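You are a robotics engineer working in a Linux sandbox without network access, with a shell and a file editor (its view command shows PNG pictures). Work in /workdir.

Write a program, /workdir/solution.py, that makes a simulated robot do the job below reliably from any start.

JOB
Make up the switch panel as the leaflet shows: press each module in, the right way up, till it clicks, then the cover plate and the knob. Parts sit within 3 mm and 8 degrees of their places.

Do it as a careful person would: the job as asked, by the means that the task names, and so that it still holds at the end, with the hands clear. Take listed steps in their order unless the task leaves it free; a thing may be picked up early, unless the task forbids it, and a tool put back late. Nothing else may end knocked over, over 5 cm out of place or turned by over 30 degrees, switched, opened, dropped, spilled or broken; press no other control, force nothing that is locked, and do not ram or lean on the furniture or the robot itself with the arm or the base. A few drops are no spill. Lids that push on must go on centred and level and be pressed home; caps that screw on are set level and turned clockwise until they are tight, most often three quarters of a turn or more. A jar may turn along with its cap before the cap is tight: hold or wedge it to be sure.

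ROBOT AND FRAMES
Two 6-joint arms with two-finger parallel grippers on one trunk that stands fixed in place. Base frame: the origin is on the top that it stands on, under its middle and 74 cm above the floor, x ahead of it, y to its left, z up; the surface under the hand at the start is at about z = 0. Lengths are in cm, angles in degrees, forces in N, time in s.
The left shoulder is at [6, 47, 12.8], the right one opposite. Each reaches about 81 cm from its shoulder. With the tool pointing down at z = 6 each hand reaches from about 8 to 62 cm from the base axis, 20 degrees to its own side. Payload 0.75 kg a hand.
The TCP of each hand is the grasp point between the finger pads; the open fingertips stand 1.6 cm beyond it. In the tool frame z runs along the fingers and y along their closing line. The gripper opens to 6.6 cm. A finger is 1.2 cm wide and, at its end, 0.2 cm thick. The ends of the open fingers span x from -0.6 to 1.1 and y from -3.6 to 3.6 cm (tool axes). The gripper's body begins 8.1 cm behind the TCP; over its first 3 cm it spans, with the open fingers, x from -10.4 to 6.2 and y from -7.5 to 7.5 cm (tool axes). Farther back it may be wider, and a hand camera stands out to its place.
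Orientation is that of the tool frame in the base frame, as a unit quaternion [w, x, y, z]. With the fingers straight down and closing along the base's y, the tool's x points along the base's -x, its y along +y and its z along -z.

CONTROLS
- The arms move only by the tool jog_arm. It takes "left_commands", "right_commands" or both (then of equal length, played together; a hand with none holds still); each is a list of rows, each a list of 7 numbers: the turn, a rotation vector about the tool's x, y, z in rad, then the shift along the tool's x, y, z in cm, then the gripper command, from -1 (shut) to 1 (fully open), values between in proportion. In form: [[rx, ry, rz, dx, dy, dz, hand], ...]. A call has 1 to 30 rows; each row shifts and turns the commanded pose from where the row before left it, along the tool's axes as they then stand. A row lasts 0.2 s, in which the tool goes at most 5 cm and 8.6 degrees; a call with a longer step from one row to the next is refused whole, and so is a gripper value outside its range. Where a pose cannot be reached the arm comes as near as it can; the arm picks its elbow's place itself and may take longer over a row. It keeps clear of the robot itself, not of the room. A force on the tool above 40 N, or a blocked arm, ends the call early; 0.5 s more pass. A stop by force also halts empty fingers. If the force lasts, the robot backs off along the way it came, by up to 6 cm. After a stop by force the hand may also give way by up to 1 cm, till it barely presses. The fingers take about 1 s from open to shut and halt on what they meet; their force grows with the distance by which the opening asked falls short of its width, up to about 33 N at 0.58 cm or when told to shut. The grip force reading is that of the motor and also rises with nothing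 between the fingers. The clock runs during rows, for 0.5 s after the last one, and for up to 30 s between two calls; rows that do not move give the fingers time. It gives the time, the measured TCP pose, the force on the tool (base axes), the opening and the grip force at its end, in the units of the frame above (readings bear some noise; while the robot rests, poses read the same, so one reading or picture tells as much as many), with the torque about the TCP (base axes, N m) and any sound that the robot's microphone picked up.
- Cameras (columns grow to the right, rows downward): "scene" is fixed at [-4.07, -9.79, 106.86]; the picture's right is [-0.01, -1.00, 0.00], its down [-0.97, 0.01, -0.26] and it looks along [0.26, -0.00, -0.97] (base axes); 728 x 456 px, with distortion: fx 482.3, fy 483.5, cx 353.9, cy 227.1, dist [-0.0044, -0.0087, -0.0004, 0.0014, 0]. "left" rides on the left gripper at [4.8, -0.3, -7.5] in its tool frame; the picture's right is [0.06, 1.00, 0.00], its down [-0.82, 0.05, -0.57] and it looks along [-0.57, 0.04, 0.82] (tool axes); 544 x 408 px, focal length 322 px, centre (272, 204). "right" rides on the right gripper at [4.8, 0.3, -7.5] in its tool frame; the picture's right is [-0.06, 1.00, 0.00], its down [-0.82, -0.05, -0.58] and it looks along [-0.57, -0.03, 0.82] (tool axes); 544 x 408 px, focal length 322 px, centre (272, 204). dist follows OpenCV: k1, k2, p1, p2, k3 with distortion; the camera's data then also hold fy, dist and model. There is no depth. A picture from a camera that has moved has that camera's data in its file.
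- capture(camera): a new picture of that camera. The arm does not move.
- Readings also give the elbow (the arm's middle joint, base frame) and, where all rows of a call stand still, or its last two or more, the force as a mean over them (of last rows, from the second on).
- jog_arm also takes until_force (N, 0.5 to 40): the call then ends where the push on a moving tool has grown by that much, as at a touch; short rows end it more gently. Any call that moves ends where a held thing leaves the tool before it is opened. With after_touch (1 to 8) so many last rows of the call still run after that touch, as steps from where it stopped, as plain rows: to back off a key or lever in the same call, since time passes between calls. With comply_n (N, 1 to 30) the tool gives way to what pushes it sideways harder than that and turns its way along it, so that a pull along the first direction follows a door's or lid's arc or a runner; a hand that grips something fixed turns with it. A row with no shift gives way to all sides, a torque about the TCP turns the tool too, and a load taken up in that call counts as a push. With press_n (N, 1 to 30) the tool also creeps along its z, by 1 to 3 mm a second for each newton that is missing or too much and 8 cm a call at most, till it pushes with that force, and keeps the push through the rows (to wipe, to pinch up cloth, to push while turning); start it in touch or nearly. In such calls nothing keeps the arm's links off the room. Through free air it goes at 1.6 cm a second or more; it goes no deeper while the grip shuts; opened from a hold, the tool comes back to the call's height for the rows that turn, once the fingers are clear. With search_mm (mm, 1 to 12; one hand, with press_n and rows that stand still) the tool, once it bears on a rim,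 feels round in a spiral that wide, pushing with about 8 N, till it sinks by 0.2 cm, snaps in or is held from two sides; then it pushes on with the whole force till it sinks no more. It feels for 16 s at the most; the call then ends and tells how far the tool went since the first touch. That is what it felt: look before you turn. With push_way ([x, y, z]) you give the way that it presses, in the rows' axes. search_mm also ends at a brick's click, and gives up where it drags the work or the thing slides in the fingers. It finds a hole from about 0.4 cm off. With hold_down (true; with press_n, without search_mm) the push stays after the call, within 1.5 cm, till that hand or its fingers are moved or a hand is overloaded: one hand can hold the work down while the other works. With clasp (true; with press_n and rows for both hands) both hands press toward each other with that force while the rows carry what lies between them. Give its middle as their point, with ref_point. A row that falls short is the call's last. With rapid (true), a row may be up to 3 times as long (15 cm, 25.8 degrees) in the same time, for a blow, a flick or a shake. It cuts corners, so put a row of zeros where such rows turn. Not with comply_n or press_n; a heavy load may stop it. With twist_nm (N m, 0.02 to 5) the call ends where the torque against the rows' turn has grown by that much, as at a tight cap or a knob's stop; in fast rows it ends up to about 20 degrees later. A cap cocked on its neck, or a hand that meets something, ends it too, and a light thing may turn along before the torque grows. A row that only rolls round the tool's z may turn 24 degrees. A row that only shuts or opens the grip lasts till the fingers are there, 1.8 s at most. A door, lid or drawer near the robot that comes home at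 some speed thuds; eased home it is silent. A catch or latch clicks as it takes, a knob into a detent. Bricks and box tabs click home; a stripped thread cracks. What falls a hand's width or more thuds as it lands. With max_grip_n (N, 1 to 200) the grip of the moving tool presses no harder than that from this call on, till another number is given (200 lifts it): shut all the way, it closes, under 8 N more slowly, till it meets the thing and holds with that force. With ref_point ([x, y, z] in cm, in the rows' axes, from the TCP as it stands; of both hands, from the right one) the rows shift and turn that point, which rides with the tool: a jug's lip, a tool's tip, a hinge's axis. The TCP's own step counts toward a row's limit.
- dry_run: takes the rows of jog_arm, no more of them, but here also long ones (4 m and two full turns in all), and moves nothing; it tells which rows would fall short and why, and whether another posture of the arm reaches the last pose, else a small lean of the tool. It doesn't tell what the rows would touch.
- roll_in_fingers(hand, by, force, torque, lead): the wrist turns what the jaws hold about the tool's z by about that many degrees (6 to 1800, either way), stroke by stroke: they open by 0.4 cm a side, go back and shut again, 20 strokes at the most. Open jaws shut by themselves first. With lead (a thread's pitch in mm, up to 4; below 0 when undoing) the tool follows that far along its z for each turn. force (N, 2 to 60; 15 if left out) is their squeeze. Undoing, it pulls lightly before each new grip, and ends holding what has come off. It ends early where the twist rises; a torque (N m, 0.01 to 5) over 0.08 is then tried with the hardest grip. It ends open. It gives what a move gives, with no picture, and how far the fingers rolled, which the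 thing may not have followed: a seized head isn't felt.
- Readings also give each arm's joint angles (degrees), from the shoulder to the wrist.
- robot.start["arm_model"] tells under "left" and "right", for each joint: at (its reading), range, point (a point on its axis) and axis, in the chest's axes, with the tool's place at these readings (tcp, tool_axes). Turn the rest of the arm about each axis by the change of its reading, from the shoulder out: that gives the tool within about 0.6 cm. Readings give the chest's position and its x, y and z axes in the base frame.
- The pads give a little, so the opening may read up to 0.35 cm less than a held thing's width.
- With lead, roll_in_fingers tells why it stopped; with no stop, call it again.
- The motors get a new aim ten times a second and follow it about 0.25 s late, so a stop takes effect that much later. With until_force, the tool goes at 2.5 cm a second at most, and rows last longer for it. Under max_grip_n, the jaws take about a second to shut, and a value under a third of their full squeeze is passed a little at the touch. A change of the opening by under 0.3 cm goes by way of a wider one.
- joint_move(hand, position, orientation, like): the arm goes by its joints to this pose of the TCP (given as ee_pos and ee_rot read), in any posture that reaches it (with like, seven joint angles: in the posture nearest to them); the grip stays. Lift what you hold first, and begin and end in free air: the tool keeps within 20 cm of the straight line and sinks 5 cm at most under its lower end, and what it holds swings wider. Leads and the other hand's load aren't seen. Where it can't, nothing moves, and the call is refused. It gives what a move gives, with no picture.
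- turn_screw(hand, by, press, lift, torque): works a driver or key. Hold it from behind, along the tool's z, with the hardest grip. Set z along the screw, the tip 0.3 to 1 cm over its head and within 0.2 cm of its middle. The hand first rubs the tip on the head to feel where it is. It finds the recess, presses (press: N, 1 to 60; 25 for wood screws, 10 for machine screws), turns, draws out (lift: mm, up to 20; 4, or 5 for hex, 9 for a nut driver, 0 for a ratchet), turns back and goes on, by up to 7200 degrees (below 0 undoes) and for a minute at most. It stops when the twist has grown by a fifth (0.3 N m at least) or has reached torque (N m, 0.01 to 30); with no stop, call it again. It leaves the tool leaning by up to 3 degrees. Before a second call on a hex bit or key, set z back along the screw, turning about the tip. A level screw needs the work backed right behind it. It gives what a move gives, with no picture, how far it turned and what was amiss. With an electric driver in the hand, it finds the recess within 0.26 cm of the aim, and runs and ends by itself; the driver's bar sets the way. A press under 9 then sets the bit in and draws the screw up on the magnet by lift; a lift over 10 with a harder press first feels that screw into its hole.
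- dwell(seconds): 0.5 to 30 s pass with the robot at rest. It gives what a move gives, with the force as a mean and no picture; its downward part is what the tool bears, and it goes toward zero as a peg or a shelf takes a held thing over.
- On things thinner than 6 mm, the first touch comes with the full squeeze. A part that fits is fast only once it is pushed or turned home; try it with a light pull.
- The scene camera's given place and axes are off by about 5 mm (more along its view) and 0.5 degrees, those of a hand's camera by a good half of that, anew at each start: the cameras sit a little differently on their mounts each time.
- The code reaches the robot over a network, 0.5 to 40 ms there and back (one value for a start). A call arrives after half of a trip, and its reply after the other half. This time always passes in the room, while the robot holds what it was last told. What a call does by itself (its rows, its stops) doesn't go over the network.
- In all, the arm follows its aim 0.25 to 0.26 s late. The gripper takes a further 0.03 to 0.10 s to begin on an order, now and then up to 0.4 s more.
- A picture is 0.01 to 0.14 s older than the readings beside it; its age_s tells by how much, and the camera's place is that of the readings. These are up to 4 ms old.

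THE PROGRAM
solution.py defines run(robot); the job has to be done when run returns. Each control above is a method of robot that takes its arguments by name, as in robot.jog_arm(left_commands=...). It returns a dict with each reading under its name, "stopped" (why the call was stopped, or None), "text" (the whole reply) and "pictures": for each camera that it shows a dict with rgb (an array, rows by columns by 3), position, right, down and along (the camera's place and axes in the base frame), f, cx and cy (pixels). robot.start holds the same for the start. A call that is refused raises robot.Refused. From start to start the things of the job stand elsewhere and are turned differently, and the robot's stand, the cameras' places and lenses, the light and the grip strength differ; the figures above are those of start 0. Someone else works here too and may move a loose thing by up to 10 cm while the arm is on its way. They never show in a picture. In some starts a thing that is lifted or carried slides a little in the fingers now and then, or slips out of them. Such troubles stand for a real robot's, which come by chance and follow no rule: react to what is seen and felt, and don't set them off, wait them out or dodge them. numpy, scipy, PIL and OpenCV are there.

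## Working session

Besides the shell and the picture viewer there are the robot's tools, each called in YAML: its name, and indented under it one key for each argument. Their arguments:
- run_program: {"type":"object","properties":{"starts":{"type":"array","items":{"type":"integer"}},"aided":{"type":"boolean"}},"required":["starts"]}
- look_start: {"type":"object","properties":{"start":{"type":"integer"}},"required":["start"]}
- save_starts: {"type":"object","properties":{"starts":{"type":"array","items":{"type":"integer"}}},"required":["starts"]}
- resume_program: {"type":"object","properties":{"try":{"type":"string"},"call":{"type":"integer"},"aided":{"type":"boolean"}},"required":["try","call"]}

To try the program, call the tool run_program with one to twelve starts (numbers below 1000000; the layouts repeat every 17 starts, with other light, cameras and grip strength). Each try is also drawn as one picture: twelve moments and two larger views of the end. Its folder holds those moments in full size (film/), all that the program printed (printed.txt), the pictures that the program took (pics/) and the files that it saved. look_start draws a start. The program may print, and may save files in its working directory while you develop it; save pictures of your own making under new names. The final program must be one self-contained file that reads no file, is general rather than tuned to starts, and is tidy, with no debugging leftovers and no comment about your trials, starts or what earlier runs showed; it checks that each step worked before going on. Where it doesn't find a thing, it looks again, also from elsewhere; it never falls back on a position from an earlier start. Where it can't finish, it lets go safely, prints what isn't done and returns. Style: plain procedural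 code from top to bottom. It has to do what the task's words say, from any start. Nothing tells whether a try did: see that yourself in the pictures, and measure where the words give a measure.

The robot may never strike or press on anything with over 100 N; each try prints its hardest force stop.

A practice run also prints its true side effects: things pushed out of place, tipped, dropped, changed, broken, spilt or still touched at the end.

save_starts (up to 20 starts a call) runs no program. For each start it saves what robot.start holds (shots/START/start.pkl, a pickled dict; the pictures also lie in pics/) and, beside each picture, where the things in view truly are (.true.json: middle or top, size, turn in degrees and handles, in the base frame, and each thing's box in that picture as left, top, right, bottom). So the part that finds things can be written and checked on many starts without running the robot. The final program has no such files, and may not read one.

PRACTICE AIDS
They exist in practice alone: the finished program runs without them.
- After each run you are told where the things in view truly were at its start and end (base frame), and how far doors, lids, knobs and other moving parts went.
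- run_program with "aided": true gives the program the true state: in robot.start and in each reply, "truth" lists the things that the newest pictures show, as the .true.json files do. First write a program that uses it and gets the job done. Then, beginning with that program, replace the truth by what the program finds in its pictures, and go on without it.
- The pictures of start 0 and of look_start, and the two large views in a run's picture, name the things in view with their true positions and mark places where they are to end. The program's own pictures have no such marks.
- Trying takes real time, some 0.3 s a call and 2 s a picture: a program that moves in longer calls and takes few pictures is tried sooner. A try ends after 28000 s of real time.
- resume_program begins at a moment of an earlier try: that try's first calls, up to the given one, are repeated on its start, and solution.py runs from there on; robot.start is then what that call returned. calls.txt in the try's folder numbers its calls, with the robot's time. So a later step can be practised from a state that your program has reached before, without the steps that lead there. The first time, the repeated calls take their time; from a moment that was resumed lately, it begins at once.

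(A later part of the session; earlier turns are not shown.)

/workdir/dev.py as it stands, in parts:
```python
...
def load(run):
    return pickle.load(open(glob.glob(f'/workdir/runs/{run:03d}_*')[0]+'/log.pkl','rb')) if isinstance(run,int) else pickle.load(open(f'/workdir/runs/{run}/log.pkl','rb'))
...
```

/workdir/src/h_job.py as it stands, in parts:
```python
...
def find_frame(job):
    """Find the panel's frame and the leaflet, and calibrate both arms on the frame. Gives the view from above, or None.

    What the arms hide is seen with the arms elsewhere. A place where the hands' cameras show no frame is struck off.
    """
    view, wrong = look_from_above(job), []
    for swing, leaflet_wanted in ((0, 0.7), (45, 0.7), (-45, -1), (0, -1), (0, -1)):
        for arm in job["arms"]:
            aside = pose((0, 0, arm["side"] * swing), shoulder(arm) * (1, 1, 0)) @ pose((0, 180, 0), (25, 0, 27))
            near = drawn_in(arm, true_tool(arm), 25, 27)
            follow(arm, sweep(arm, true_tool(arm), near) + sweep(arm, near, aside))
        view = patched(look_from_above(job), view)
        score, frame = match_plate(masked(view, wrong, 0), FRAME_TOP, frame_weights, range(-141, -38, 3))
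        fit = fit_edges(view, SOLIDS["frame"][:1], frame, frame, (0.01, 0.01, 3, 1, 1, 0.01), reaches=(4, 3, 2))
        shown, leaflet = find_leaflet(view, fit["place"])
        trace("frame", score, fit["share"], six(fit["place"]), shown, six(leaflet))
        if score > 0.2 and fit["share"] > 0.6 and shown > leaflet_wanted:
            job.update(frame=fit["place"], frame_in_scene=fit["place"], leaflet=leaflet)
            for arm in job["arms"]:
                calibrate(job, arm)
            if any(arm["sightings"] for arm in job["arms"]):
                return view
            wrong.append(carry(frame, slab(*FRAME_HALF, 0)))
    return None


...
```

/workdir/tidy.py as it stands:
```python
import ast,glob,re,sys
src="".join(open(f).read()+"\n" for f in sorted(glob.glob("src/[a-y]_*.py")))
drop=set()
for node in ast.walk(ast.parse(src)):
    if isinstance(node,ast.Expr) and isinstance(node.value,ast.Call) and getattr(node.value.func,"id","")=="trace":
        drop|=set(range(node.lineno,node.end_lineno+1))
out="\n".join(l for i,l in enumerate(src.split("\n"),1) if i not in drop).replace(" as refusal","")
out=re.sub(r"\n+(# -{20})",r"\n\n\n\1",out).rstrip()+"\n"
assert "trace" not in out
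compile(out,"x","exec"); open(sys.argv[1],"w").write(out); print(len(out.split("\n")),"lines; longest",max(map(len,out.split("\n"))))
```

View /workdir/v/a.png

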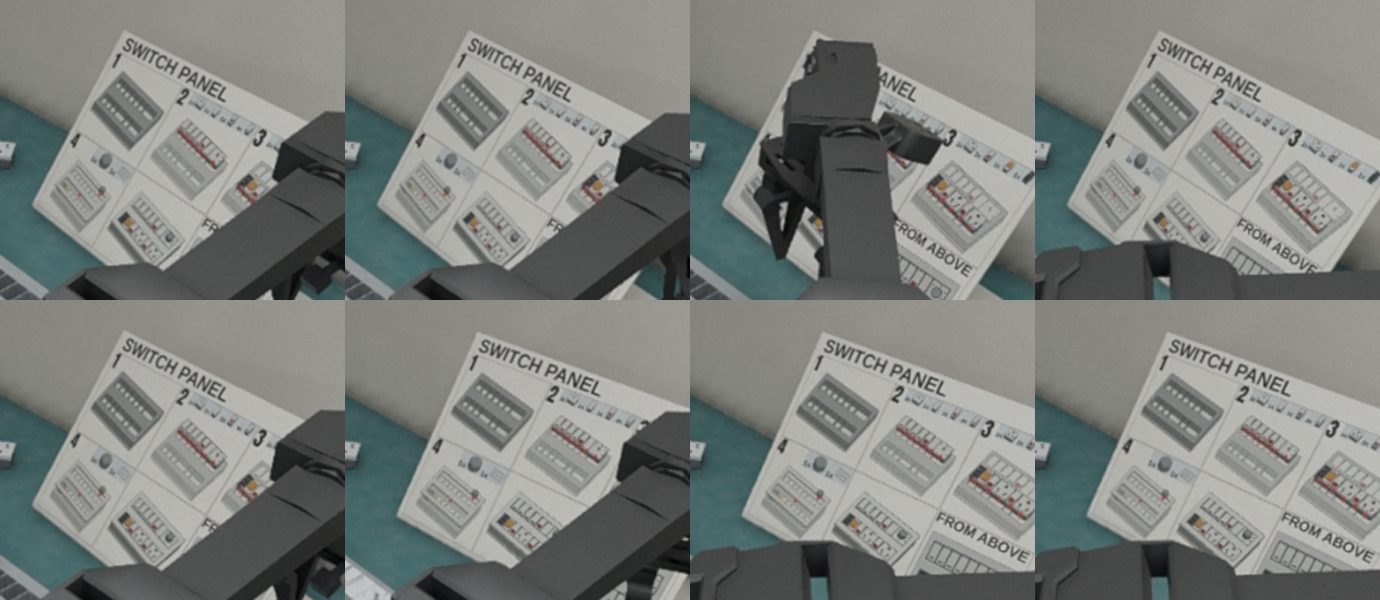

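```bash
cd /workdir && sed -i 's/((0, 0.7), (45, 0.7), (-45, -1), (0, -1), (0, -1))/((0, 0.6), (45, 0.6), (-45, 0), (0, -2), (0, -2))/' src/h_job.py && python3 tidy.py solution.py && python3 lint.py solution.py; diff tidy_045.py solution.py; cat l0.txt l1.txt | awk '$2>9012' | sort -n | awk '{print}' | cut -c1-70
```

```text
2127 lines; longest 136
unused global _
unused global _
listen unused {'sounds'}
627,631c627,633
<     """Pose of the middle of the leaflet's front foot."""
<     face = [(x, 0.364 * z, z) for x in np.arange(-20.25, 21, 1.5) for z in (0.8, 3)]
<     face += [(x, 0.364 * z, z) for x in (-20.2, 20.2) for z in np.arange(1, 12.0)]
<     around = [(x, -1.0, 0) for x in np.arange(-20.25, 21, 1.5)]
<     around += [(x, 0.364 * z, z) for x in (-21.8, 21.8) for z in np.arange(1, 8.0)]
---
>     """How much of the leaflet's lower rim shows against the table, and the pose of the middle of its front foot.
> 
>     Some of it may be hidden, but no bare table can show through it.
>     """
>     rim = [((x, 0.364, 1), (x, -1, 0)) for x in np.arange(-20.25, 21, 1.5)]
>     rim += [((20 * side, 0.364 * z, z), (22 * side, 0.364 * z, z)) for side in (-1, 1) for z in np.arange(1, 12, 1.5)]
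>     points = np.vstack(list(zip(*rim)))
634c636
<     light = (view["classes"][..., 1] - view["classes"][..., 0]) * view["free"]
---
>     classes = view["classes"] * view["free"][..., None]
637,638c639,640
<         values = sample(light, world_pixels(view, offsets + carry(turned(z=yaw), face + around)))
<         scores = (values[:, :len(face)].mean(1) - values[:, len(face):].mean(1)) / 2
---
>         within, beyond = np.split(sample(classes, world_pixels(view, offsets + carry(turned(z=yaw), points))), 2, axis=1)
>         scores = (within[..., 1] * beyond[..., 0] - 2 * within[..., 0]).mean(1)
641c643
<     return best[1]
---
>     return best
2049c2051
<     for swing in (0, 45, -45, 0):
---
>     for swing, leaflet_wanted in ((0, 0.6), (45, 0.6), (-45, 0), (0, -2), (0, -2)):
2057,2058c2059,2061
<         if score > 0.2 and fit["share"] > 0.6:
<             job.update(frame=fit["place"], frame_in_scene=fit["place"], leaflet=find_leaflet(view, fit["place"]))
---
>         shown, leaflet = find_leaflet(view, fit["place"])
>         if score > 0.2 and fit["share"] > 0.6 and shown > leaflet_wanted:
>             job.update(frame=fit["place"], frame_in_scene=fit["place"], leaflet=leaflet)
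0.25 9051 [6.  2.3 0.7] [-21.  51. 123.] 
0.31 9016 [1.  2.7 0.4] [-27. -14. 140.] 
0.34 9045 [2.  0.1 0.2] [-12.   7. 110.] 
0.38 9050 [-5.   0.9  0.4] [ -1. -20. 112.] 
0.43 9028 [2.  1.3 1.4] [-11. -19. 111.] 
0.49 9017 [-0.  -0.7  0.7] [ -8.   4. 142.] 
0.50 9049 [ 1.  -0.3  0.2] [ -3. -14. 107.] 
0.51 9033 [1.  0.3 0.4] [  1. -10. 112.] 
0.52 9026 [ 0.   1.6 -0.2] [ -5.   4. 114.] 
0.52 9032 [-1.  -0.9  0.8] [  7. -17. 109.] 
0.54 9015 [-1.   0.3  0.2] [-19. -26. 138.] 
0.54 9034 [-0.  -1.9 -1.7] [-12.  13. 139.] 
0.66 9014 [ 1.  -0.3  0.3] [  3.  15. 110.] 
0.68 9029 [ 0.   2.2 -1. ] [  1.   6. 110.] 
0.70 9022 [0.  1.4 0.2] [ -7.  30. 107.] 
0.91 9039 [0.  0.2 0.2] [ -9. -30. 109.] 
0.95 9052 [-2.   0.7 -0.4] [ -3.  18. 115.] 
0.96 9021 [0.  0.8 0.2] [  7. -33. 112.] 
0.96 9043 [-2.   1.6  1. ] [ -2.  28. 109.] 
0.97 9018 [ 0.  -1.7 -0.4] [-12.   7. 110.] 
0.97 9030 [ 0.  -1.2  0.6] [  0. -10. 112.] 
0.98 9013 [ 0.  -0.   0.6] [  2. -17. 112.] 
0.98 9019 [ 0.  -0.1  1.1] [-16. -16. 143.] 
0.98 9020 [-0.  -1.1  0.7] [-11. -16. 112.] 
0.98 9023 [-1.  -0.3  0.9] [ -7.   5. 118.] 
0.98 9024 [-0.   0.3  1.2] [  5.   0. 118.] 
0.98 9025 [-1.  -0.9  0. ] [  1. -11. 112.] 
0.98 9027 [ 2.  -0.3 -0.4] [ -1.  13. 108.] 
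0.98 9031 [-1.   0.3  0.3] [  5. -20. 112.] 
0.98 9035 [ 0.  -0.5 -1. ] [-28.   2. 140.] 
0.98 9036 [ 0.  -0.1  0.5] [ -3. -31. 107.] 
0.98 9037 [-0.  -0.5  0.1] [  1.   3. 115.] 
0.98 9038 [ 0.   0.8 -0.4] [  5.  -9. 117.] 
0.98 9040 [-1.   0.3  0.3] [ -8.  10. 114.] 
0.98 9041 [-0.  -1.5 -1.2] [-14. -23. 112.] 
0.98 9042 [-1.  -0.9  0.6] [-14.   5. 145.] 
0.98 9044 [ 2.  -0.3 -0.4] [ -1.  19. 105.] 
0.98 9046 [ 0.  -0.2 -1. ] [-10.   8. 106.] 
0.98 9047 [ 0.  -1.2  0. ] [-17. -18. 143.] 
0.98 9048 [-1.   0.3 -0.3] [-11.   9. 107.] 
```

run_program:
  starts: [9012,9051,9016,9045,9050,9028,9017,9049,9033,9026,9039,9022]
  aided: false

```text
start 9012: the program ran to its end; ended at 1294 s after 752 calls; force stops 0; side effects: none; picture: runs/049_start9012/film.png
truly, at the start (base frame, cm): plain rocker module middle [29.6, 11.6, 1.7], turned 100.0 degrees; plain rocker module middle [18.3, -29.1, 1.7], turned -2.0 degrees; plain rocker module middle [43.1, 30.2, 1.7], turned -61.0 degrees; plain rocker module middle [47.2, 22.4, 1.7], turned 64.0 degrees; red-lit rocker module middle [15.5, -18.9, 1.8], turned 93.0 degrees; blank module middle [28.8, 29.1, 1.5], turned 110.0 degrees; fan regulator module middle [39.3, 19.7, 2.1], turned -145.0 degrees; black charger module middle [20.7, 21.0, 1.5], turned -106.0 degrees; amber lamp module middle [7.0, -31.3, 1.7], turned -104.0 degrees; red-lit rocker module middle [8.9, 12.7, 1.8], turned -169.0 degrees; socket module middle [38.8, 11.6, 1.5], turned -101.0 degrees; red-lit rocker module middle [22.6, -41.3, 1.8], turned -69.0 degrees; socket module middle [56.6, 22.8, 1.5], turned 129.0 degrees; grey regulator knob middle [29.1, 21.2, 0.8], turned 100.0 degrees; white cover plate middle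 [36.2, -33.1, 2.0], turned -100.0 degrees; beech plate rest middle [36.2, -33.1, 0.8], turned -100.0 degrees
truly, at the end (base frame, cm): plain rocker module middle [31.2, -1.6, 4.7], turned -90.0 degrees; plain rocker module middle [31.2, -3.9, 4.7], turned -90.0 degrees; plain rocker module middle [31.2, 0.6, 4.7], turned -90.0 degrees; plain rocker module middle [31.2, 2.9, 4.8], turned -90.0 degrees; red-lit rocker module middle [31.2, -6.1, 4.8], turned -90.0 degrees; blank module middle [31.2, -8.4, 4.5], turned 90.0 degrees; fan regulator module middle [31.1, -11.8, 5.1], turned -90.0 degrees; black charger module middle [23.9, 2.9, 4.5], turned -90.0 degrees; amber lamp module middle [23.9, 0.6, 4.7], turned -90.0 degrees; red-lit rocker module middle [23.9, -8.4, 4.8], turned -90.0 degrees; socket module middle [23.9, -5.0, 4.5], turned -90.0 degrees; red-lit rocker module middle [23.9, -1.6, 4.8], turned -90.0 degrees; socket module middle [23.8, -11.7, 4.5], turned -90.0 degrees; grey regulator knob middle [31.1, -11.8, 6.9], turned 134.0 degrees; white cover plate middle [27.5, -5.0, 5.6], turned -90.0 degrees; beech plate rest middle [36.2, -33.1, 0.8], turned -100.0 degrees

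start 9051: the program ran to its end; ended at 1354 s after 864 calls; force stops 0; side effects: none; picture: runs/049_start9051/film.png
truly, at the start (base frame, cm): plain rocker module middle [12.9, 0.8, 1.7], turned 22.0 degrees; plain rocker module middle [4.6, -27.6, 1.7], turned -43.0 degrees; plain rocker module middle [28.5, 25.1, 1.7], turned 47.0 degrees; plain rocker module middle [48.0, 16.9, 1.7], turned -79.0 degrees; red-lit rocker module middle [14.8, -28.0, 1.8], turned -41.0 degrees; blank module middle [28.9, 14.2, 1.5], turned -127.0 degrees; fan regulator module middle [38.4, 5.9, 2.1], turned 176.0 degrees; black charger module middle [35.4, 18.4, 1.5], turned 69.0 degrees; amber lamp module middle [21.3, -33.3, 1.7], turned 158.0 degrees; red-lit rocker module middle [18.3, 14.2, 1.8], turned -171.0 degrees; socket module middle [30.5, 8.0, 1.5], turned -94.0 degrees; red-lit rocker module middle [22.1, -52.3, 1.8], turned -85.0 degrees; socket module middle [37.7, 25.6, 1.5], turned 98.0 degrees; grey regulator knob middle [20.8, 24.8, 0.8], turned 110.0 degrees; white cover plate middle [34.8, -36.8, 2.0], turned -96.0 degrees; leaflet middle [58.2, -14.8, 13.3], turned -92.0 degrees
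truly, at the end (base frame, cm): plain rocker module middle [31.2, -4.4, 4.7], turned -90.0 degrees; plain rocker module middle [31.2, -2.1, 4.7], turned -90.0 degrees; plain rocker module middle [31.2, -6.6, 4.7], turned -90.0 degrees; plain rocker module middle [31.2, -8.9, 4.7], turned -89.0 degrees; red-lit rocker module middle [31.2, -11.1, 4.8], turned -90.0 degrees; blank module middle [31.2, -13.4, 4.5], turned -90.0 degrees; fan regulator module middle [31.2, -16.7, 5.1], turned -90.0 degrees; black charger module middle [23.9, -2.1, 4.5], turned -90.0 degrees; amber lamp module middle [23.8, -4.4, 4.7], turned 90.0 degrees; red-lit rocker module middle [23.9, -6.6, 4.8], turned -90.0 degrees; socket module middle [23.9, -10.0, 4.5], turned -90.0 degrees; red-lit rocker module middle [23.9, -13.4, 4.8], turned -90.0 degrees; socket module middle [23.9, -16.7, 4.5], turned -90.0 degrees; grey regulator knob middle [31.2, -16.7, 6.9], turned 144.0 degrees; white cover plate middle [27.5, -10.0, 5.6], turned 90.0 degrees; beech plate rest middle [34.8, -36.8, 0.8], turned -96.0 degrees

start 9016: the program ran to its end; ended at 1296 s after 932 calls; force stops 0; side effects: none; picture: runs/049_start9016/film.png
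truly, at the start (base frame, cm): plain rocker module middle [12.0, -7.4, 1.7], turned 130.0 degrees; plain rocker module middle [11.6, -26.1, 1.7], turned -158.0 degrees; plain rocker module middle [28.7, 13.6, 1.7], turned 91.0 degrees; plain rocker module middle [41.4, 7.6, 1.7], turned 160.0 degrees; red-lit rocker module middle [17.2, -29.5, 1.8], turned -28.0 degrees; blank module middle [16.1, 7.8, 1.5], turned -148.0 degrees; fan regulator module middle [41.6, -5.0, 2.1], turned 156.0 degrees; black charger module middle [23.8, 8.5, 1.5], turned 58.0 degrees; amber lamp module middle [18.8, -36.3, 1.7], turned -25.0 degrees; red-lit rocker module middle [14.0, 1.5, 1.8], turned -115.0 degrees; socket module middle [31.6, 5.1, 1.5], turned -93.0 degrees; red-lit rocker module middle [19.4, -57.0, 1.8], turned 48.0 degrees; socket module middle [53.3, 7.5, 1.5], turned 71.0 degrees; grey regulator knob middle [26.6, 26.7, 0.8], turned 115.0 degrees; white cover plate middle [35.4, -46.7, 2.0], turned -88.0 degrees; leaflet middle [56.5, -19.1, 13.3], turned -89.0 degrees
truly, at the end (base frame, cm): plain rocker module middle [31.2, -9.4, 4.7], turned -90.0 degrees; plain rocker module middle [31.2, -7.1, 4.7], turned -90.0 degrees; plain rocker module middle [31.2, -11.6, 4.7], turned -90.0 degrees; plain rocker module middle [31.2, -13.9, 4.7], turned -90.0 degrees; red-lit rocker module middle [23.9, -11.6, 4.8], turned -90.0 degrees; blank module middle [31.2, -18.4, 4.5], turned -90.0 degrees; fan regulator module middle [31.1, -21.8, 5.1], turned -90.0 degrees; black charger module middle [23.9, -7.1, 4.5], turned -90.0 degrees; amber lamp module middle [23.9, -9.4, 4.7], turned -90.0 degrees; red-lit rocker module middle [31.2, -16.1, 4.8], turned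 -90.0 degrees; socket module middle [23.8, -15.0, 4.5], turned -90.0 degrees; red-lit rocker module middle [23.9, -18.4, 4.8], turned -90.0 degrees; socket module middle [23.8, -21.7, 4.5], turned -90.0 degrees; grey regulator knob middle [31.1, -21.8, 6.9], turned 80.0 degrees; white cover plate middle [27.5, -15.0, 5.6], turned 90.0 degrees; beech plate rest middle [35.4, -46.7, 0.8], turned -88.0 degrees

start 9045: the program ran to its end; ended at 1051 s after 759 calls; force stops 0; side effects: none; picture: runs/049_start9045/film.png
truly, at the start (base frame, cm): plain rocker module middle [23.6, 8.8, 1.7], turned -90.0 degrees; plain rocker module middle [16.1, -32.9, 1.7], turned -180.0 degrees; plain rocker module middle [36.9, 31.0, 1.7], turned -165.0 degrees; plain rocker module middle [43.6, 20.3, 1.7], turned -51.0 degrees; red-lit rocker module middle [9.7, -20.4, 1.8], turned 165.0 degrees; blank module middle [23.3, 22.6, 1.5], turned 127.0 degrees; fan regulator module middle [45.0, 1.0, 2.1], turned 88.0 degrees; black charger module middle [33.4, 23.2, 1.5], turned -29.0 degrees; amber lamp module middle [10.5, -32.6, 1.7], turned 9.0 degrees; red-lit rocker module middle [10.1, 9.3, 1.8], turned -94.0 degrees; socket module middle [30.3, 12.9, 1.5], turned -73.0 degrees; red-lit rocker module middle [38.8, -50.3, 1.8], turned 134.0 degrees; socket module middle [44.1, 13.0, 1.5], turned 119.0 degrees; grey regulator knob middle [20.6, 34.3, 0.8], turned 5.0 degrees; white cover plate middle [38.7, -27.8, 2.0], turned -83.0 degrees; beech plate rest middle [38.7, -27.8, 0.8], turned -83.0 degrees
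truly, at the end (base frame, cm): plain rocker module middle [31.2, 2.8, 4.8], turned -90.0 degrees; plain rocker module middle [31.2, -3.9, 4.7], turned -90.0 degrees; plain rocker module middle [31.2, 0.6, 4.8], turned -90.0 degrees; plain rocker module middle [31.2, -1.6, 4.8], turned -90.0 degrees; red-lit rocker module middle [23.9, -1.6, 4.8], turned -90.0 degrees; blank module middle [31.1, -8.4, 4.6], turned 90.0 degrees; fan regulator module middle [31.1, -11.8, 5.1], turned -90.0 degrees; black charger module middle [23.9, 2.9, 4.6], turned -90.0 degrees; amber lamp module middle [23.9, 0.6, 4.7], turned 90.0 degrees; red-lit rocker module middle [23.9, -8.4, 4.8], turned -90.0 degrees; socket module middle [23.8, -5.0, 4.5], turned -90.0 degrees; red-lit rocker module middle [31.2, -6.1, 4.8], turned -90.0 degrees; socket module middle [23.8, -11.7, 4.5], turned -90.0 degrees; grey regulator knob middle [31.1, -11.8, 6.9], turned 10.0 degrees; white cover plate middle [27.5, -5.0, 5.6], turned 90.0 degrees; beech plate rest middle [38.7, -27.8, 0.8], turned -83.0 degrees

start 9050: the program ran to its end; ended at 1066 s after 781 calls; force stops 0; side effects: none; picture: runs/049_start9050/film.png
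truly, at the start (base frame, cm): plain rocker module middle [12.0, -7.4, 1.7], turned 130.0 degrees; plain rocker module middle [11.6, -26.0, 1.7], turned -158.0 degrees; plain rocker module middle [28.7, 13.7, 1.7], turned 91.0 degrees; plain rocker module middle [41.4, 7.6, 1.7], turned 160.0 degrees; red-lit rocker module middle [17.2, -29.5, 1.8], turned -28.0 degrees; blank module middle [16.1, 7.8, 1.5], turned -148.0 degrees; fan regulator module middle [41.6, -5.0, 2.1], turned 156.0 degrees; black charger module middle [23.8, 8.5, 1.5], turned 58.0 degrees; amber lamp module middle [18.9, -36.3, 1.7], turned -25.0 degrees; red-lit rocker module middle [13.9, 1.5, 1.8], turned -115.0 degrees; socket module middle [31.6, 5.1, 1.5], turned -93.0 degrees; red-lit rocker module middle [19.4, -57.0, 1.8], turned 48.0 degrees; socket module middle [53.3, 7.5, 1.5], turned 71.0 degrees; grey regulator knob middle [26.6, 26.7, 0.8], turned 115.0 degrees; white cover plate middle [35.5, -46.7, 2.0], turned -88.0 degrees; leaflet middle [56.5, -19.0, 13.3], turned -89.0 degrees
truly, at the end (base frame, cm): plain rocker module middle [31.2, -9.4, 4.8], turned -90.0 degrees; plain rocker module middle [31.2, -7.1, 4.9], turned -90.0 degrees; plain rocker module middle [31.2, -13.9, 4.7], turned -90.0 degrees; plain rocker module middle [31.2, -11.6, 4.7], turned -90.0 degrees; red-lit rocker module middle [23.9, -11.6, 4.9], turned -90.0 degrees; blank module middle [31.2, -18.4, 4.5], turned -90.0 degrees; fan regulator module middle [31.2, -21.7, 5.1], turned -90.0 degrees; black charger module middle [23.9, -7.1, 4.5], turned -90.0 degrees; amber lamp module middle [23.9, -9.4, 4.7], turned -90.0 degrees; red-lit rocker module middle [31.2, -16.1, 4.8], turned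 -90.0 degrees; socket module middle [23.9, -15.0, 4.5], turned -90.0 degrees; red-lit rocker module middle [23.9, -18.4, 4.8], turned -90.0 degrees; socket module middle [23.9, -21.7, 4.5], turned -90.0 degrees; grey regulator knob middle [31.2, -21.7, 6.9], turned 32.0 degrees; white cover plate middle [27.5, -15.0, 5.6], turned 90.0 degrees; beech plate rest middle [35.5, -46.7, 0.8], turned -88.0 degrees

start 9028: the program ran to its end; ended at 1099 s after 776 calls; force stops 0; side effects: none; picture: runs/049_start9028/film.png
truly, at the start (base frame, cm): plain rocker module middle [23.6, 8.8, 1.7], turned -90.0 degrees; plain rocker module middle [16.1, -32.9, 1.7], turned -180.0 degrees; plain rocker module middle [36.9, 31.0, 1.7], turned -165.0 degrees; plain rocker module middle [43.6, 20.3, 1.7], turned -51.0 degrees; red-lit rocker module middle [9.7, -20.4, 1.8], turned 165.0 degrees; blank module middle [23.3, 22.6, 1.5], turned 127.0 degrees; fan regulator module middle [45.0, 1.0, 2.1], turned 88.0 degrees; black charger module middle [33.4, 23.2, 1.5], turned -29.0 degrees; amber lamp module middle [10.5, -32.6, 1.7], turned 9.0 degrees; red-lit rocker module middle [10.1, 9.3, 1.8], turned -94.0 degrees; socket module middle [30.3, 12.9, 1.5], turned -73.0 degrees; red-lit rocker module middle [38.8, -50.3, 1.8], turned 134.0 degrees; socket module middle [44.1, 13.0, 1.5], turned 119.0 degrees; grey regulator knob middle [20.6, 34.3, 0.8], turned 5.0 degrees; white cover plate middle [38.7, -27.8, 2.0], turned -83.0 degrees; leaflet middle [60.5, -3.1, 13.3], turned -86.0 degrees
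truly, at the end (base frame, cm): plain rocker module middle [31.2, 2.9, 4.7], turned -90.0 degrees; plain rocker module middle [31.2, -3.9, 4.7], turned -90.0 degrees; plain rocker module middle [31.2, 0.6, 4.7], turned -90.0 degrees; plain rocker module middle [31.2, -1.6, 4.8], turned -90.0 degrees; red-lit rocker module middle [31.2, -6.1, 4.8], turned -90.0 degrees; blank module middle [31.1, -8.3, 4.6], turned 90.0 degrees; fan regulator module middle [31.1, -11.8, 5.1], turned -90.0 degrees; black charger module middle [23.9, 2.9, 4.5], turned -90.0 degrees; amber lamp module middle [23.9, 0.6, 4.7], turned -90.0 degrees; red-lit rocker module middle [23.9, -8.4, 4.8], turned -90.0 degrees; socket module middle [23.8, -5.0, 4.5], turned -90.0 degrees; red-lit rocker module middle [23.9, -1.6, 4.8], turned -90.0 degrees; socket module middle [23.8, -11.7, 4.5], turned -90.0 degrees; grey regulator knob middle [31.1, -11.8, 6.9], turned 130.0 degrees; white cover plate middle [27.5, -5.0, 5.6], turned 90.0 degrees; beech plate rest middle [38.7, -27.8, 0.8], turned -83.0 degrees

start 9017: the program ran to its end; ended at 1282 s after 779 calls; force stops 0; side effects: none; picture: runs/049_start9017/film.png
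truly, at the start (base frame, cm): plain rocker module middle [12.9, 0.8, 1.7], turned 22.0 degrees; plain rocker module middle [4.6, -27.6, 1.7], turned -43.0 degrees; plain rocker module middle [28.6, 25.1, 1.7], turned 47.0 degrees; plain rocker module middle [48.0, 16.9, 1.7], turned -79.0 degrees; red-lit rocker module middle [14.8, -28.0, 1.8], turned -41.0 degrees; blank module middle [28.9, 14.2, 1.5], turned -127.0 degrees; fan regulator module middle [38.4, 5.9, 2.1], turned 176.0 degrees; black charger module middle [35.4, 18.4, 1.5], turned 69.0 degrees; amber lamp module middle [21.3, -33.3, 1.7], turned 157.0 degrees; red-lit rocker module middle [18.3, 14.2, 1.8], turned -171.0 degrees; socket module middle [30.5, 8.0, 1.5], turned -94.0 degrees; red-lit rocker module middle [22.1, -52.3, 1.8], turned -85.0 degrees; socket module middle [37.7, 25.5, 1.5], turned 98.0 degrees; grey regulator knob middle [20.8, 24.8, 0.8], turned 110.0 degrees; white cover plate middle [34.8, -36.8, 2.0], turned -96.0 degrees; leaflet middle [58.2, -14.8, 13.3], turned -92.0 degrees
truly, at the end (base frame, cm): plain rocker module middle [31.2, -4.4, 4.7], turned -90.0 degrees; plain rocker module middle [31.2, -2.1, 4.7], turned -90.0 degrees; plain rocker module middle [31.2, -8.9, 4.7], turned -90.0 degrees; plain rocker module middle [31.2, -6.6, 4.7], turned -90.0 degrees; red-lit rocker module middle [31.2, -11.1, 4.8], turned -90.0 degrees; blank module middle [31.2, -13.4, 4.5], turned -90.0 degrees; fan regulator module middle [31.1, -16.8, 5.1], turned -90.0 degrees; black charger module middle [23.9, -2.1, 4.5], turned -90.0 degrees; amber lamp module middle [23.9, -4.4, 4.7], turned 90.0 degrees; red-lit rocker module middle [23.9, -6.6, 4.8], turned -90.0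 degrees; socket module middle [23.8, -10.0, 4.5], turned -90.0 degrees; red-lit rocker module middle [23.9, -13.4, 4.8], turned -90.0 degrees; socket module middle [23.8, -16.7, 4.5], turned -90.0 degrees; grey regulator knob middle [31.1, -16.8, 6.9], turned 135.0 degrees; white cover plate middle [27.5, -10.0, 5.6], turned 90.0 degrees; beech plate rest middle [34.8, -36.8, 0.8], turned -96.0 degrees

start 9049: the program ran to its end; ended at 962 s after 565 calls; force stops 0; side effects: none; picture: runs/049_start9049/film.png
truly, at the start (base frame, cm): plain rocker module middle [12.4, 3.9, 1.7], turned 66.0 degrees; plain rocker module middle [25.5, -31.3, 1.7], turned 92.0 degrees; plain rocker module middle [33.3, 20.4, 1.7], turned 3.0 degrees; plain rocker module middle [42.8, 5.5, 1.7], turned -173.0 degrees; red-lit rocker module middle [16.8, -28.0, 1.8], turned -19.0 degrees; blank module middle [23.4, 8.8, 1.5], turned -160.0 degrees; fan regulator module middle [40.6, -1.7, 2.1], turned 29.0 degrees; black charger module middle [34.7, 11.5, 1.5], turned -144.0 degrees; amber lamp module middle [24.5, -41.7, 1.7], turned 156.0 degrees; red-lit rocker module middle [11.6, -3.1, 1.8], turned 173.0 degrees; socket module middle [30.6, 2.6, 1.5], turned -95.0 degrees; socket module middle [43.7, 15.8, 1.5], turned -107.0 degrees; grey regulator knob middle [11.0, 18.4, 0.8], turned -133.0 degrees; white cover plate middle [39.5, -37.2, 2.0], turned -89.0 degrees; leaflet middle [60.4, -13.9, 13.3], turned -87.0 degrees; beech plate rest middle [39.5, -37.2, 0.8], turned -89.0 degrees
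truly, at the end (base frame, cm): plain rocker module middle [31.2, -9.4, 4.8], turned -90.0 degrees; plain rocker module middle [31.2, -7.1, 4.7], turned -90.0 degrees; plain rocker module middle [31.2, -11.6, 4.7], turned -90.0 degrees; plain rocker module middle [31.2, -13.9, 4.7], turned -90.0 degrees; red-lit rocker module middle [23.9, -18.4, 4.8], turned -90.0 degrees; blank module middle [31.2, -18.4, 4.5], turned -90.0 degrees; fan regulator module middle [31.1, -21.8, 5.1], turned -90.0 degrees; black charger module middle [23.9, -7.1, 4.5], turned -90.0 degrees; amber lamp module middle [23.9, -9.4, 4.7], turned -90.0 degrees; red-lit rocker module middle [23.9, -11.6, 4.8], turned -90.0 degrees; socket module middle [23.9, -15.0, 4.5], turned -91.0 degrees; red-lit rocker module middle [31.2, -16.1, 4.8], turned -90.0 degrees; socket module middle [23.8, -21.7, 4.5], turned -90.0 degrees; grey regulator knob middle [31.1, -21.8, 6.9], turned 131.0 degrees; white cover plate middle [27.5, -15.0, 5.6], turned 90.0 degrees; beech plate rest middle [39.5, -37.2, 0.8], turned -89.0 degrees

start 9033: the program ran to its end; ended at 1058 s after 777 calls; force stops 0; side effects: none; picture: runs/049_start9033/film.png
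truly, at the start (base frame, cm): plain rocker module middle [12.0, -7.4, 1.7], turned 130.0 degrees; plain rocker module middle [11.6, -26.0, 1.7], turned -158.0 degrees; plain rocker module middle [28.7, 13.7, 1.7], turned 91.0 degrees; plain rocker module middle [41.4, 7.6, 1.7], turned 160.0 degrees; red-lit rocker module middle [17.2, -29.5, 1.8], turned -28.0 degrees; blank module middle [16.1, 7.8, 1.5], turned -148.0 degrees; fan regulator module middle [41.6, -5.0, 2.1], turned 156.0 degrees; black charger module middle [23.8, 8.5, 1.5], turned 58.0 degrees; amber lamp module middle [18.9, -36.3, 1.7], turned -25.0 degrees; red-lit rocker module middle [13.9, 1.5, 1.8], turned -115.0 degrees; socket module middle [31.6, 5.1, 1.5], turned -93.0 degrees; socket module middle [53.3, 7.5, 1.5], turned 71.0 degrees; grey regulator knob middle [26.6, 26.7, 0.8], turned 115.0 degrees; white cover plate middle [35.5, -46.7, 2.0], turned -88.0 degrees; leaflet middle [56.5, -19.0, 13.3], turned -89.0 degrees; beech plate rest middle [35.5, -46.7, 0.8], turned -88.0 degrees
truly, at the end (base frame, cm): plain rocker module middle [31.2, -9.4, 4.7], turned -90.0 degrees; plain rocker module middle [31.2, -7.1, 4.8], turned -90.0 degrees; plain rocker module middle [31.2, -13.9, 4.7], turned -90.0 degrees; plain rocker module middle [31.2, -11.6, 4.7], turned -90.0 degrees; red-lit rocker module middle [23.9, -11.6, 4.8], turned -90.0 degrees; blank module middle [31.2, -18.4, 4.5], turned -90.0 degrees; fan regulator module middle [31.2, -21.7, 5.1], turned -90.0 degrees; black charger module middle [23.9, -7.1, 4.5], turned -90.0 degrees; amber lamp module middle [23.9, -9.4, 4.7], turned -90.0 degrees; red-lit rocker module middle [31.2, -16.1, 4.8], turned -90.0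 degrees; socket module middle [23.9, -15.0, 4.5], turned -91.0 degrees; red-lit rocker module middle [23.9, -18.4, 4.8], turned -90.0 degrees; socket module middle [23.9, -21.7, 4.5], turned -90.0 degrees; grey regulator knob middle [31.2, -21.7, 6.9], turned 58.0 degrees; white cover plate middle [27.5, -15.0, 5.6], turned 90.0 degrees; beech plate rest middle [35.5, -46.7, 0.8], turned -88.0 degrees

start 9026: the program ran to its end; ended at 990 s after 912 calls; force stops 0; side effects: none; picture: runs/049_start9026/film.png
truly, at the start (base frame, cm): plain rocker module middle [6.2, 9.2, 1.7], turned 44.0 degrees; plain rocker module middle [21.8, -33.3, 1.7], turned 126.0 degrees; plain rocker module middle [16.7, 22.5, 1.7], turned -57.0 degrees; plain rocker module middle [41.4, 10.1, 1.7], turned -120.0 degrees; red-lit rocker module middle [8.0, -18.5, 1.8], turned 23.0 degrees; blank module middle [23.0, 31.3, 1.5], turned 62.0 degrees; fan regulator module middle [42.6, -6.2, 2.1], turned -76.0 degrees; black charger module middle [42.7, 20.6, 1.5], turned 14.0 degrees; amber lamp module middle [5.4, -33.3, 1.7], turned 67.0 degrees; red-lit rocker module middle [27.3, 21.3, 1.8], turned 16.0 degrees; socket module middle [26.8, 12.1, 1.5], turned 8.0 degrees; red-lit rocker module middle [20.6, -45.4, 1.8], turned 63.0 degrees; socket module middle [33.9, 32.5, 1.5], turned 78.0 degrees; grey regulator knob middle [11.7, 34.3, 0.8], turned 39.0 degrees; white cover plate middle [37.9, -33.9, 2.0], turned -101.0 degrees; leaflet middle [62.3, -2.8, 13.3], turned -90.0 degrees
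truly, at the end (base frame, cm): plain rocker module middle [31.2, -3.9, 4.7], turned -90.0 degrees; plain rocker module middle [31.2, -1.6, 4.7], turned -90.0 degrees; plain rocker module middle [31.2, 0.6, 4.7], turned -90.0 degrees; plain rocker module middle [31.2, 2.9, 4.7], turned -90.0 degrees; red-lit rocker module middle [31.2, -6.1, 4.8], turned -90.0 degrees; blank module middle [31.2, -8.4, 4.5], turned 90.0 degrees; fan regulator module middle [31.2, -11.7, 5.1], turned -90.0 degrees; black charger module middle [23.9, 2.9, 4.5], turned -90.0 degrees; amber lamp module middle [23.9, 0.7, 4.7], turned -90.0 degrees; red-lit rocker module middle [23.9, -1.6, 4.8], turned -90.0 degrees; socket module middle [23.9, -11.7, 4.5], turned -90.0 degrees; red-lit rocker module middle [23.9, -8.4, 4.8], turned -90.0 degrees; socket module middle [23.9, -5.0, 4.5], turned -90.0 degrees; grey regulator knob middle [31.2, -11.7, 6.9], turned 45.0 degrees; white cover plate middle [27.5, -5.0, 5.6], turned -90.0 degrees; beech plate rest middle [37.9, -33.9, 0.8], turned -101.0 degrees

start 9039: the program ran to its end; ended at 1196 s after 915 calls; force stops 1, the hardest at 56 N; side effects: none; picture: runs/049_start9039/film.png
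truly, at the start (base frame, cm): plain rocker module middle [19.5, 23.7, 1.7], turned -26.0 degrees; plain rocker module middle [6.5, -15.4, 1.7], turned -51.0 degrees; plain rocker module middle [20.4, 39.9, 1.7], turned -81.0 degrees; plain rocker module middle [32.6, 27.6, 1.7], turned -113.0 degrees; red-lit rocker module middle [3.2, -8.9, 1.8], turned -48.0 degrees; blank module middle [3.8, 30.3, 1.5], turned -13.0 degrees; fan regulator module middle [32.7, 8.9, 2.1], turned -18.0 degrees; black charger module middle [21.6, 31.7, 1.5], turned -81.0 degrees; amber lamp module middle [7.9, -31.5, 1.7], turned 10.0 degrees; red-lit rocker module middle [11.9, 23.9, 1.8], turned 64.0 degrees; socket module middle [32.8, 18.5, 1.5], turned -124.0 degrees; red-lit rocker module middle [-3.6, -33.7, 1.8], turned 54.0 degrees; socket module middle [28.2, 33.4, 1.5], turned -178.0 degrees; grey regulator knob middle [29.6, 39.9, 0.8], turned -26.0 degrees; white cover plate middle [25.1, -21.4, 2.0], turned -71.0 degrees; beech plate rest middle [25.1, -21.4, 0.8], turned -71.0 degrees
truly, at the end (base frame, cm): plain rocker module middle [21.2, 12.9, 4.8], turned -90.0 degrees; plain rocker module middle [21.2, 10.6, 4.8], turned -90.0 degrees; plain rocker module middle [21.2, 6.1, 4.8], turned -90.0 degrees; plain rocker module middle [21.2, 8.4, 4.7], turned -90.0 degrees; red-lit rocker module middle [13.8, 8.4, 4.8], turned -90.0 degrees; blank module middle [21.2, 1.6, 4.5], turned -90.0 degrees; fan regulator module middle [21.1, -1.7, 5.1], turned -90.0 degrees; black charger module middle [13.9, 12.9, 4.5], turned -90.0 degrees; amber lamp module middle [13.9, 10.6, 4.7], turned 90.0 degrees; red-lit rocker module middle [21.2, 3.8, 4.9], turned -90.0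 degrees; socket module middle [13.9, -1.8, 4.5], turned -91.0 degrees; red-lit rocker module middle [13.8, 1.6, 4.8], turned -90.0 degrees; socket module middle [13.9, 5.0, 4.5], turned -90.0 degrees; grey regulator knob middle [21.1, -1.7, 6.9], turned -173.0 degrees; white cover plate middle [17.5, 5.0, 5.6], turned -90.0 degrees; beech plate rest middle [25.1, -21.5, 0.8], turned -71.0 degrees

start 9022: the program ran to its end; ended at 924 s after 729 calls; force stops 0; side effects: none; picture: runs/049_start9022/film.png
truly, at the start (base frame, cm): plain rocker module middle [19.5, 23.7, 1.7], turned -26.0 degrees; plain rocker module middle [6.5, -15.4, 1.7], turned -51.0 degrees; plain rocker module middle [20.4, 39.9, 1.7], turned -81.0 degrees; plain rocker module middle [32.6, 27.6, 1.7], turned -113.0 degrees; red-lit rocker module middle [3.2, -8.9, 1.8], turned -48.0 degrees; blank module middle [3.8, 30.3, 1.5], turned -13.0 degrees; fan regulator module middle [32.7, 8.9, 2.1], turned -18.0 degrees; black charger module middle [21.6, 31.7, 1.5], turned -81.0 degrees; amber lamp module middle [7.9, -31.5, 1.7], turned 10.0 degrees; red-lit rocker module middle [11.9, 23.9, 1.8], turned 64.0 degrees; socket module middle [32.8, 18.5, 1.5], turned -124.0 degrees; red-lit rocker module middle [-3.6, -33.7, 1.8], turned 54.0 degrees; socket module middle [28.2, 33.4, 1.5], turned -178.0 degrees; grey regulator knob middle [29.6, 39.9, 0.8], turned -26.0 degrees; white cover plate middle [25.1, -21.4, 2.0], turned -71.0 degrees; beech plate rest middle [25.1, -21.4, 0.8], turned -71.0 degrees
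truly, at the end (base frame, cm): plain rocker module middle [21.2, 12.9, 4.8], turned -90.0 degrees; plain rocker module middle [21.2, 10.6, 4.8], turned -90.0 degrees; plain rocker module middle [21.2, 6.1, 4.8], turned -90.0 degrees; plain rocker module middle [21.2, 8.4, 4.8], turned -90.0 degrees; red-lit rocker module middle [13.9, 8.4, 4.8], turned -90.0 degrees; blank module middle [21.2, 1.6, 4.5], turned -90.0 degrees; fan regulator module middle [21.1, -1.7, 5.1], turned -90.0 degrees; black charger module middle [13.9, 12.9, 4.6], turned -90.0 degrees; amber lamp module middle [13.9, 10.6, 4.8], turned 90.0 degrees; red-lit rocker module middle [21.2, 3.9, 4.8], turned -90.0 degrees; socket module middle [13.8, -1.7, 4.5], turned -91.0 degrees; red-lit rocker module middle [13.8, 1.6, 4.8], turned -90.0 degrees; socket module middle [13.9, 5.0, 4.5], turned -90.0 degrees; grey regulator knob middle [21.1, -1.7, 6.9], turned -83.0 degrees; white cover plate middle [17.5, 5.0, 5.6], turned -90.0 degrees; beech plate rest middle [25.1, -21.4, 0.8], turned -71.0 degrees
```

```bash
cd /workdir; cp solution.py tidy_049.py; cat runs/049_*/printed.txt; awk 'NF>4' runs/049_start9039/calls.txt | head; grep -v 'jog_arm$\|capture$\|dry_run$' runs/049_start9039/calls.txt | head; ls runs/049_start9039/pics | grep scene.png; python3 - <<'EOF'
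import json,glob,os
import numpy as np
fs=sorted(glob.glob('/workdir/runs/049_start9039/pics/*_[lr]*.json'),key=lambda f:int(os.path.basename(f).split('_')[0]))
print(len(fs))
print(' | '.join(f"{os.path.basename(f)[:-5].replace('left','L').replace('right','R')} {np.round(json.load(open(f))['position']).astype(int).tolist()}".replace(', ',',') for f in fs))
EOF
```

```text
1 0.8 s joint_move
2 1.5 s joint_move
68 128.2 s joint_move
106 187.0 s joint_move
144 237.0 s joint_move
241 291.6 s joint_move
273 344.6 s joint_move
312 394.9 s joint_move
339 433.3 s joint_move
369 476.3 s joint_move
000_scene.png
003_scene.png
006_scene.png
050_scene.png
153
000_L [24,36,34] | 000_R [35,-47,28] | 010_L [25,-4,20] | 013_L [17,-5,30] | 015_L [24,24,24] | 018_L [21,28,21] | 020_L [14,23,26] | 023_L [4,23,21] | 026_L [3,18,25] | 032_R [35,-6,22] | 034_R [25,-13,24] | 037_R [18,6,24] | 039_R [15,-2,31] | 042_R [17,-3,31] | 044_R [15,-4,31] | 047_R [3,-9,24] | 056_L [16,25,21] | 058_L [15,25,14] | 064_L [15,25,21] | 067_L [21,17,21] | 069_L [21,17,17] | 071_L [21,17,15] | 076_L [21,17,21] | 087_L [21,17,21] | 095_R [12,-22,19] | 097_R [11,-21,12] | 103_R [12,-22,20] | 105_R [21,3,20] | 109_R [21,4,16] | 111_R [21,4,13] | 116_R [21,3,20] | 132_R [21,3,19] | 139_L [21,39,22] | 144_L [33,29,22] | 146_L [34,31,14] | 151_L [33,30,22] | 153_L [21,11,22] | 155_L [21,12,18] | 158_L [21,11,16] | 162_L [20,13,21] | 174_L [20,13,21] | 181_L [20,41,22] | 239_L [20,39,22] | 242_L [20,41,15] | 246_L [20,39,22] | 249_L [21,7,22] | 251_L [21,8,19] | 253_L [21,7,17] | 257_L [20,10,21] | 275_L [20,11,21] | 277_L [10,20,22] | 279_L [10,19,14] | 286_L [10,19,21] | 288_L [20,8,21] | 293_L [21,8,17] | 295_L [21,8,15] | 299_L [21,8,21] | 310_L [21,8,21] | 316_L [-1,31,21] | 319_L [-1,31,14] | 324_L [-1,31,21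] | 326_L [21,6,21] | 332_L [21,6,17] | 334_L [21,6,17] | 336_L [21,6,15] | 341_L [20,6,21] | 351_L [20,6,21] | 354_L [24,11,20] | 356_L [26,10,13] | 360_L [24,11,20] | 362_L [20,5,20] | 364_L [21,4,16] | 366_L [21,4,14] | 371_L [20,3,21] | 380_L [20,2,21] | 382_L [21,36,21] | 384_L [20,36,14] | 390_L [20,36,21] | 392_L [13,17,21] | 394_L [13,17,17] | 396_L [13,17,15] | 400_L [13,17,21] | 412_L [13,17,21] | 423_R [18,-30,18] | 473_R [9,-35,21] | 476_R [9,-35,14] | 482_R [8,-35,21] | 484_R [32,-5,21] | 491_R [32,-5,21] | 497_L [36,0,21] | 499_L [36,0,14] | 509_L [36,0,21] | 511_L [13,15,21] | 515_L [13,15,17] | 517_L [13,14,15] | 521_L [14,15,21] | 531_L [13,15,21] | 543_R [10,-17,18] | 545_R [8,-15,11] | 555_R [10,-17,18] | 557_R [14,-1,18] | 562_R [14,0,15] | 564_R [14,1,13] | 568_R [13,2,20] | 580_R [13,2,20] | 584_L [33,34,21] | 586_L [33,34,14] | 592_L [32,34,21] | 595_L [13,9,21] | 600_L [13,9,17] | 602_L [13,9,15] | 606_L [13,9,21] | 614_L [13,9,21] | 675_R [0,-36,22] | 678_R [0,-36,14] | 682_R [-1,-36,21] | 684_R [4,-23,21] | 690_R [4,-23,21] | 692_R [9,-19,21] | 695_R [9,-18,14] | 699_R [9,-19,21] | 702_R [14,-3,21] | 704_R [14,-3,17] | 706_R [14,-3,15] | 710_R [14,-3,21] | 720_R [14,-3,21] | 725_L [34,21,22] | 727_L [34,21,14] | 732_L [34,20,22] | 734_L [13,1,22] | 737_L [13,1,18] | 739_L [13,1,16] | 743_L [14,2,21] | 752_L [14,3,21] | 755_R [26,-26,21] | 757_R [27,-26,14] | 762_R [26,-26,21] | 764_R [18,0,21] | 768_R [18,0,16] | 778_R [18,0,16] | 785_R [18,0,16] | 787_R [18,0,15] | 791_R [18,0,21] | 801_R [17,0,21] | 935_L [25,42,21] | 937_L [26,42,13] | 942_L [25,42,21] | 944_L [25,-2,21] | 955_L [25,-2,17] | 957_L [25,-1,18] | 959_L [25,-1,17] | 963_L [25,-1,21] | 971_L [25,-2,21]
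```

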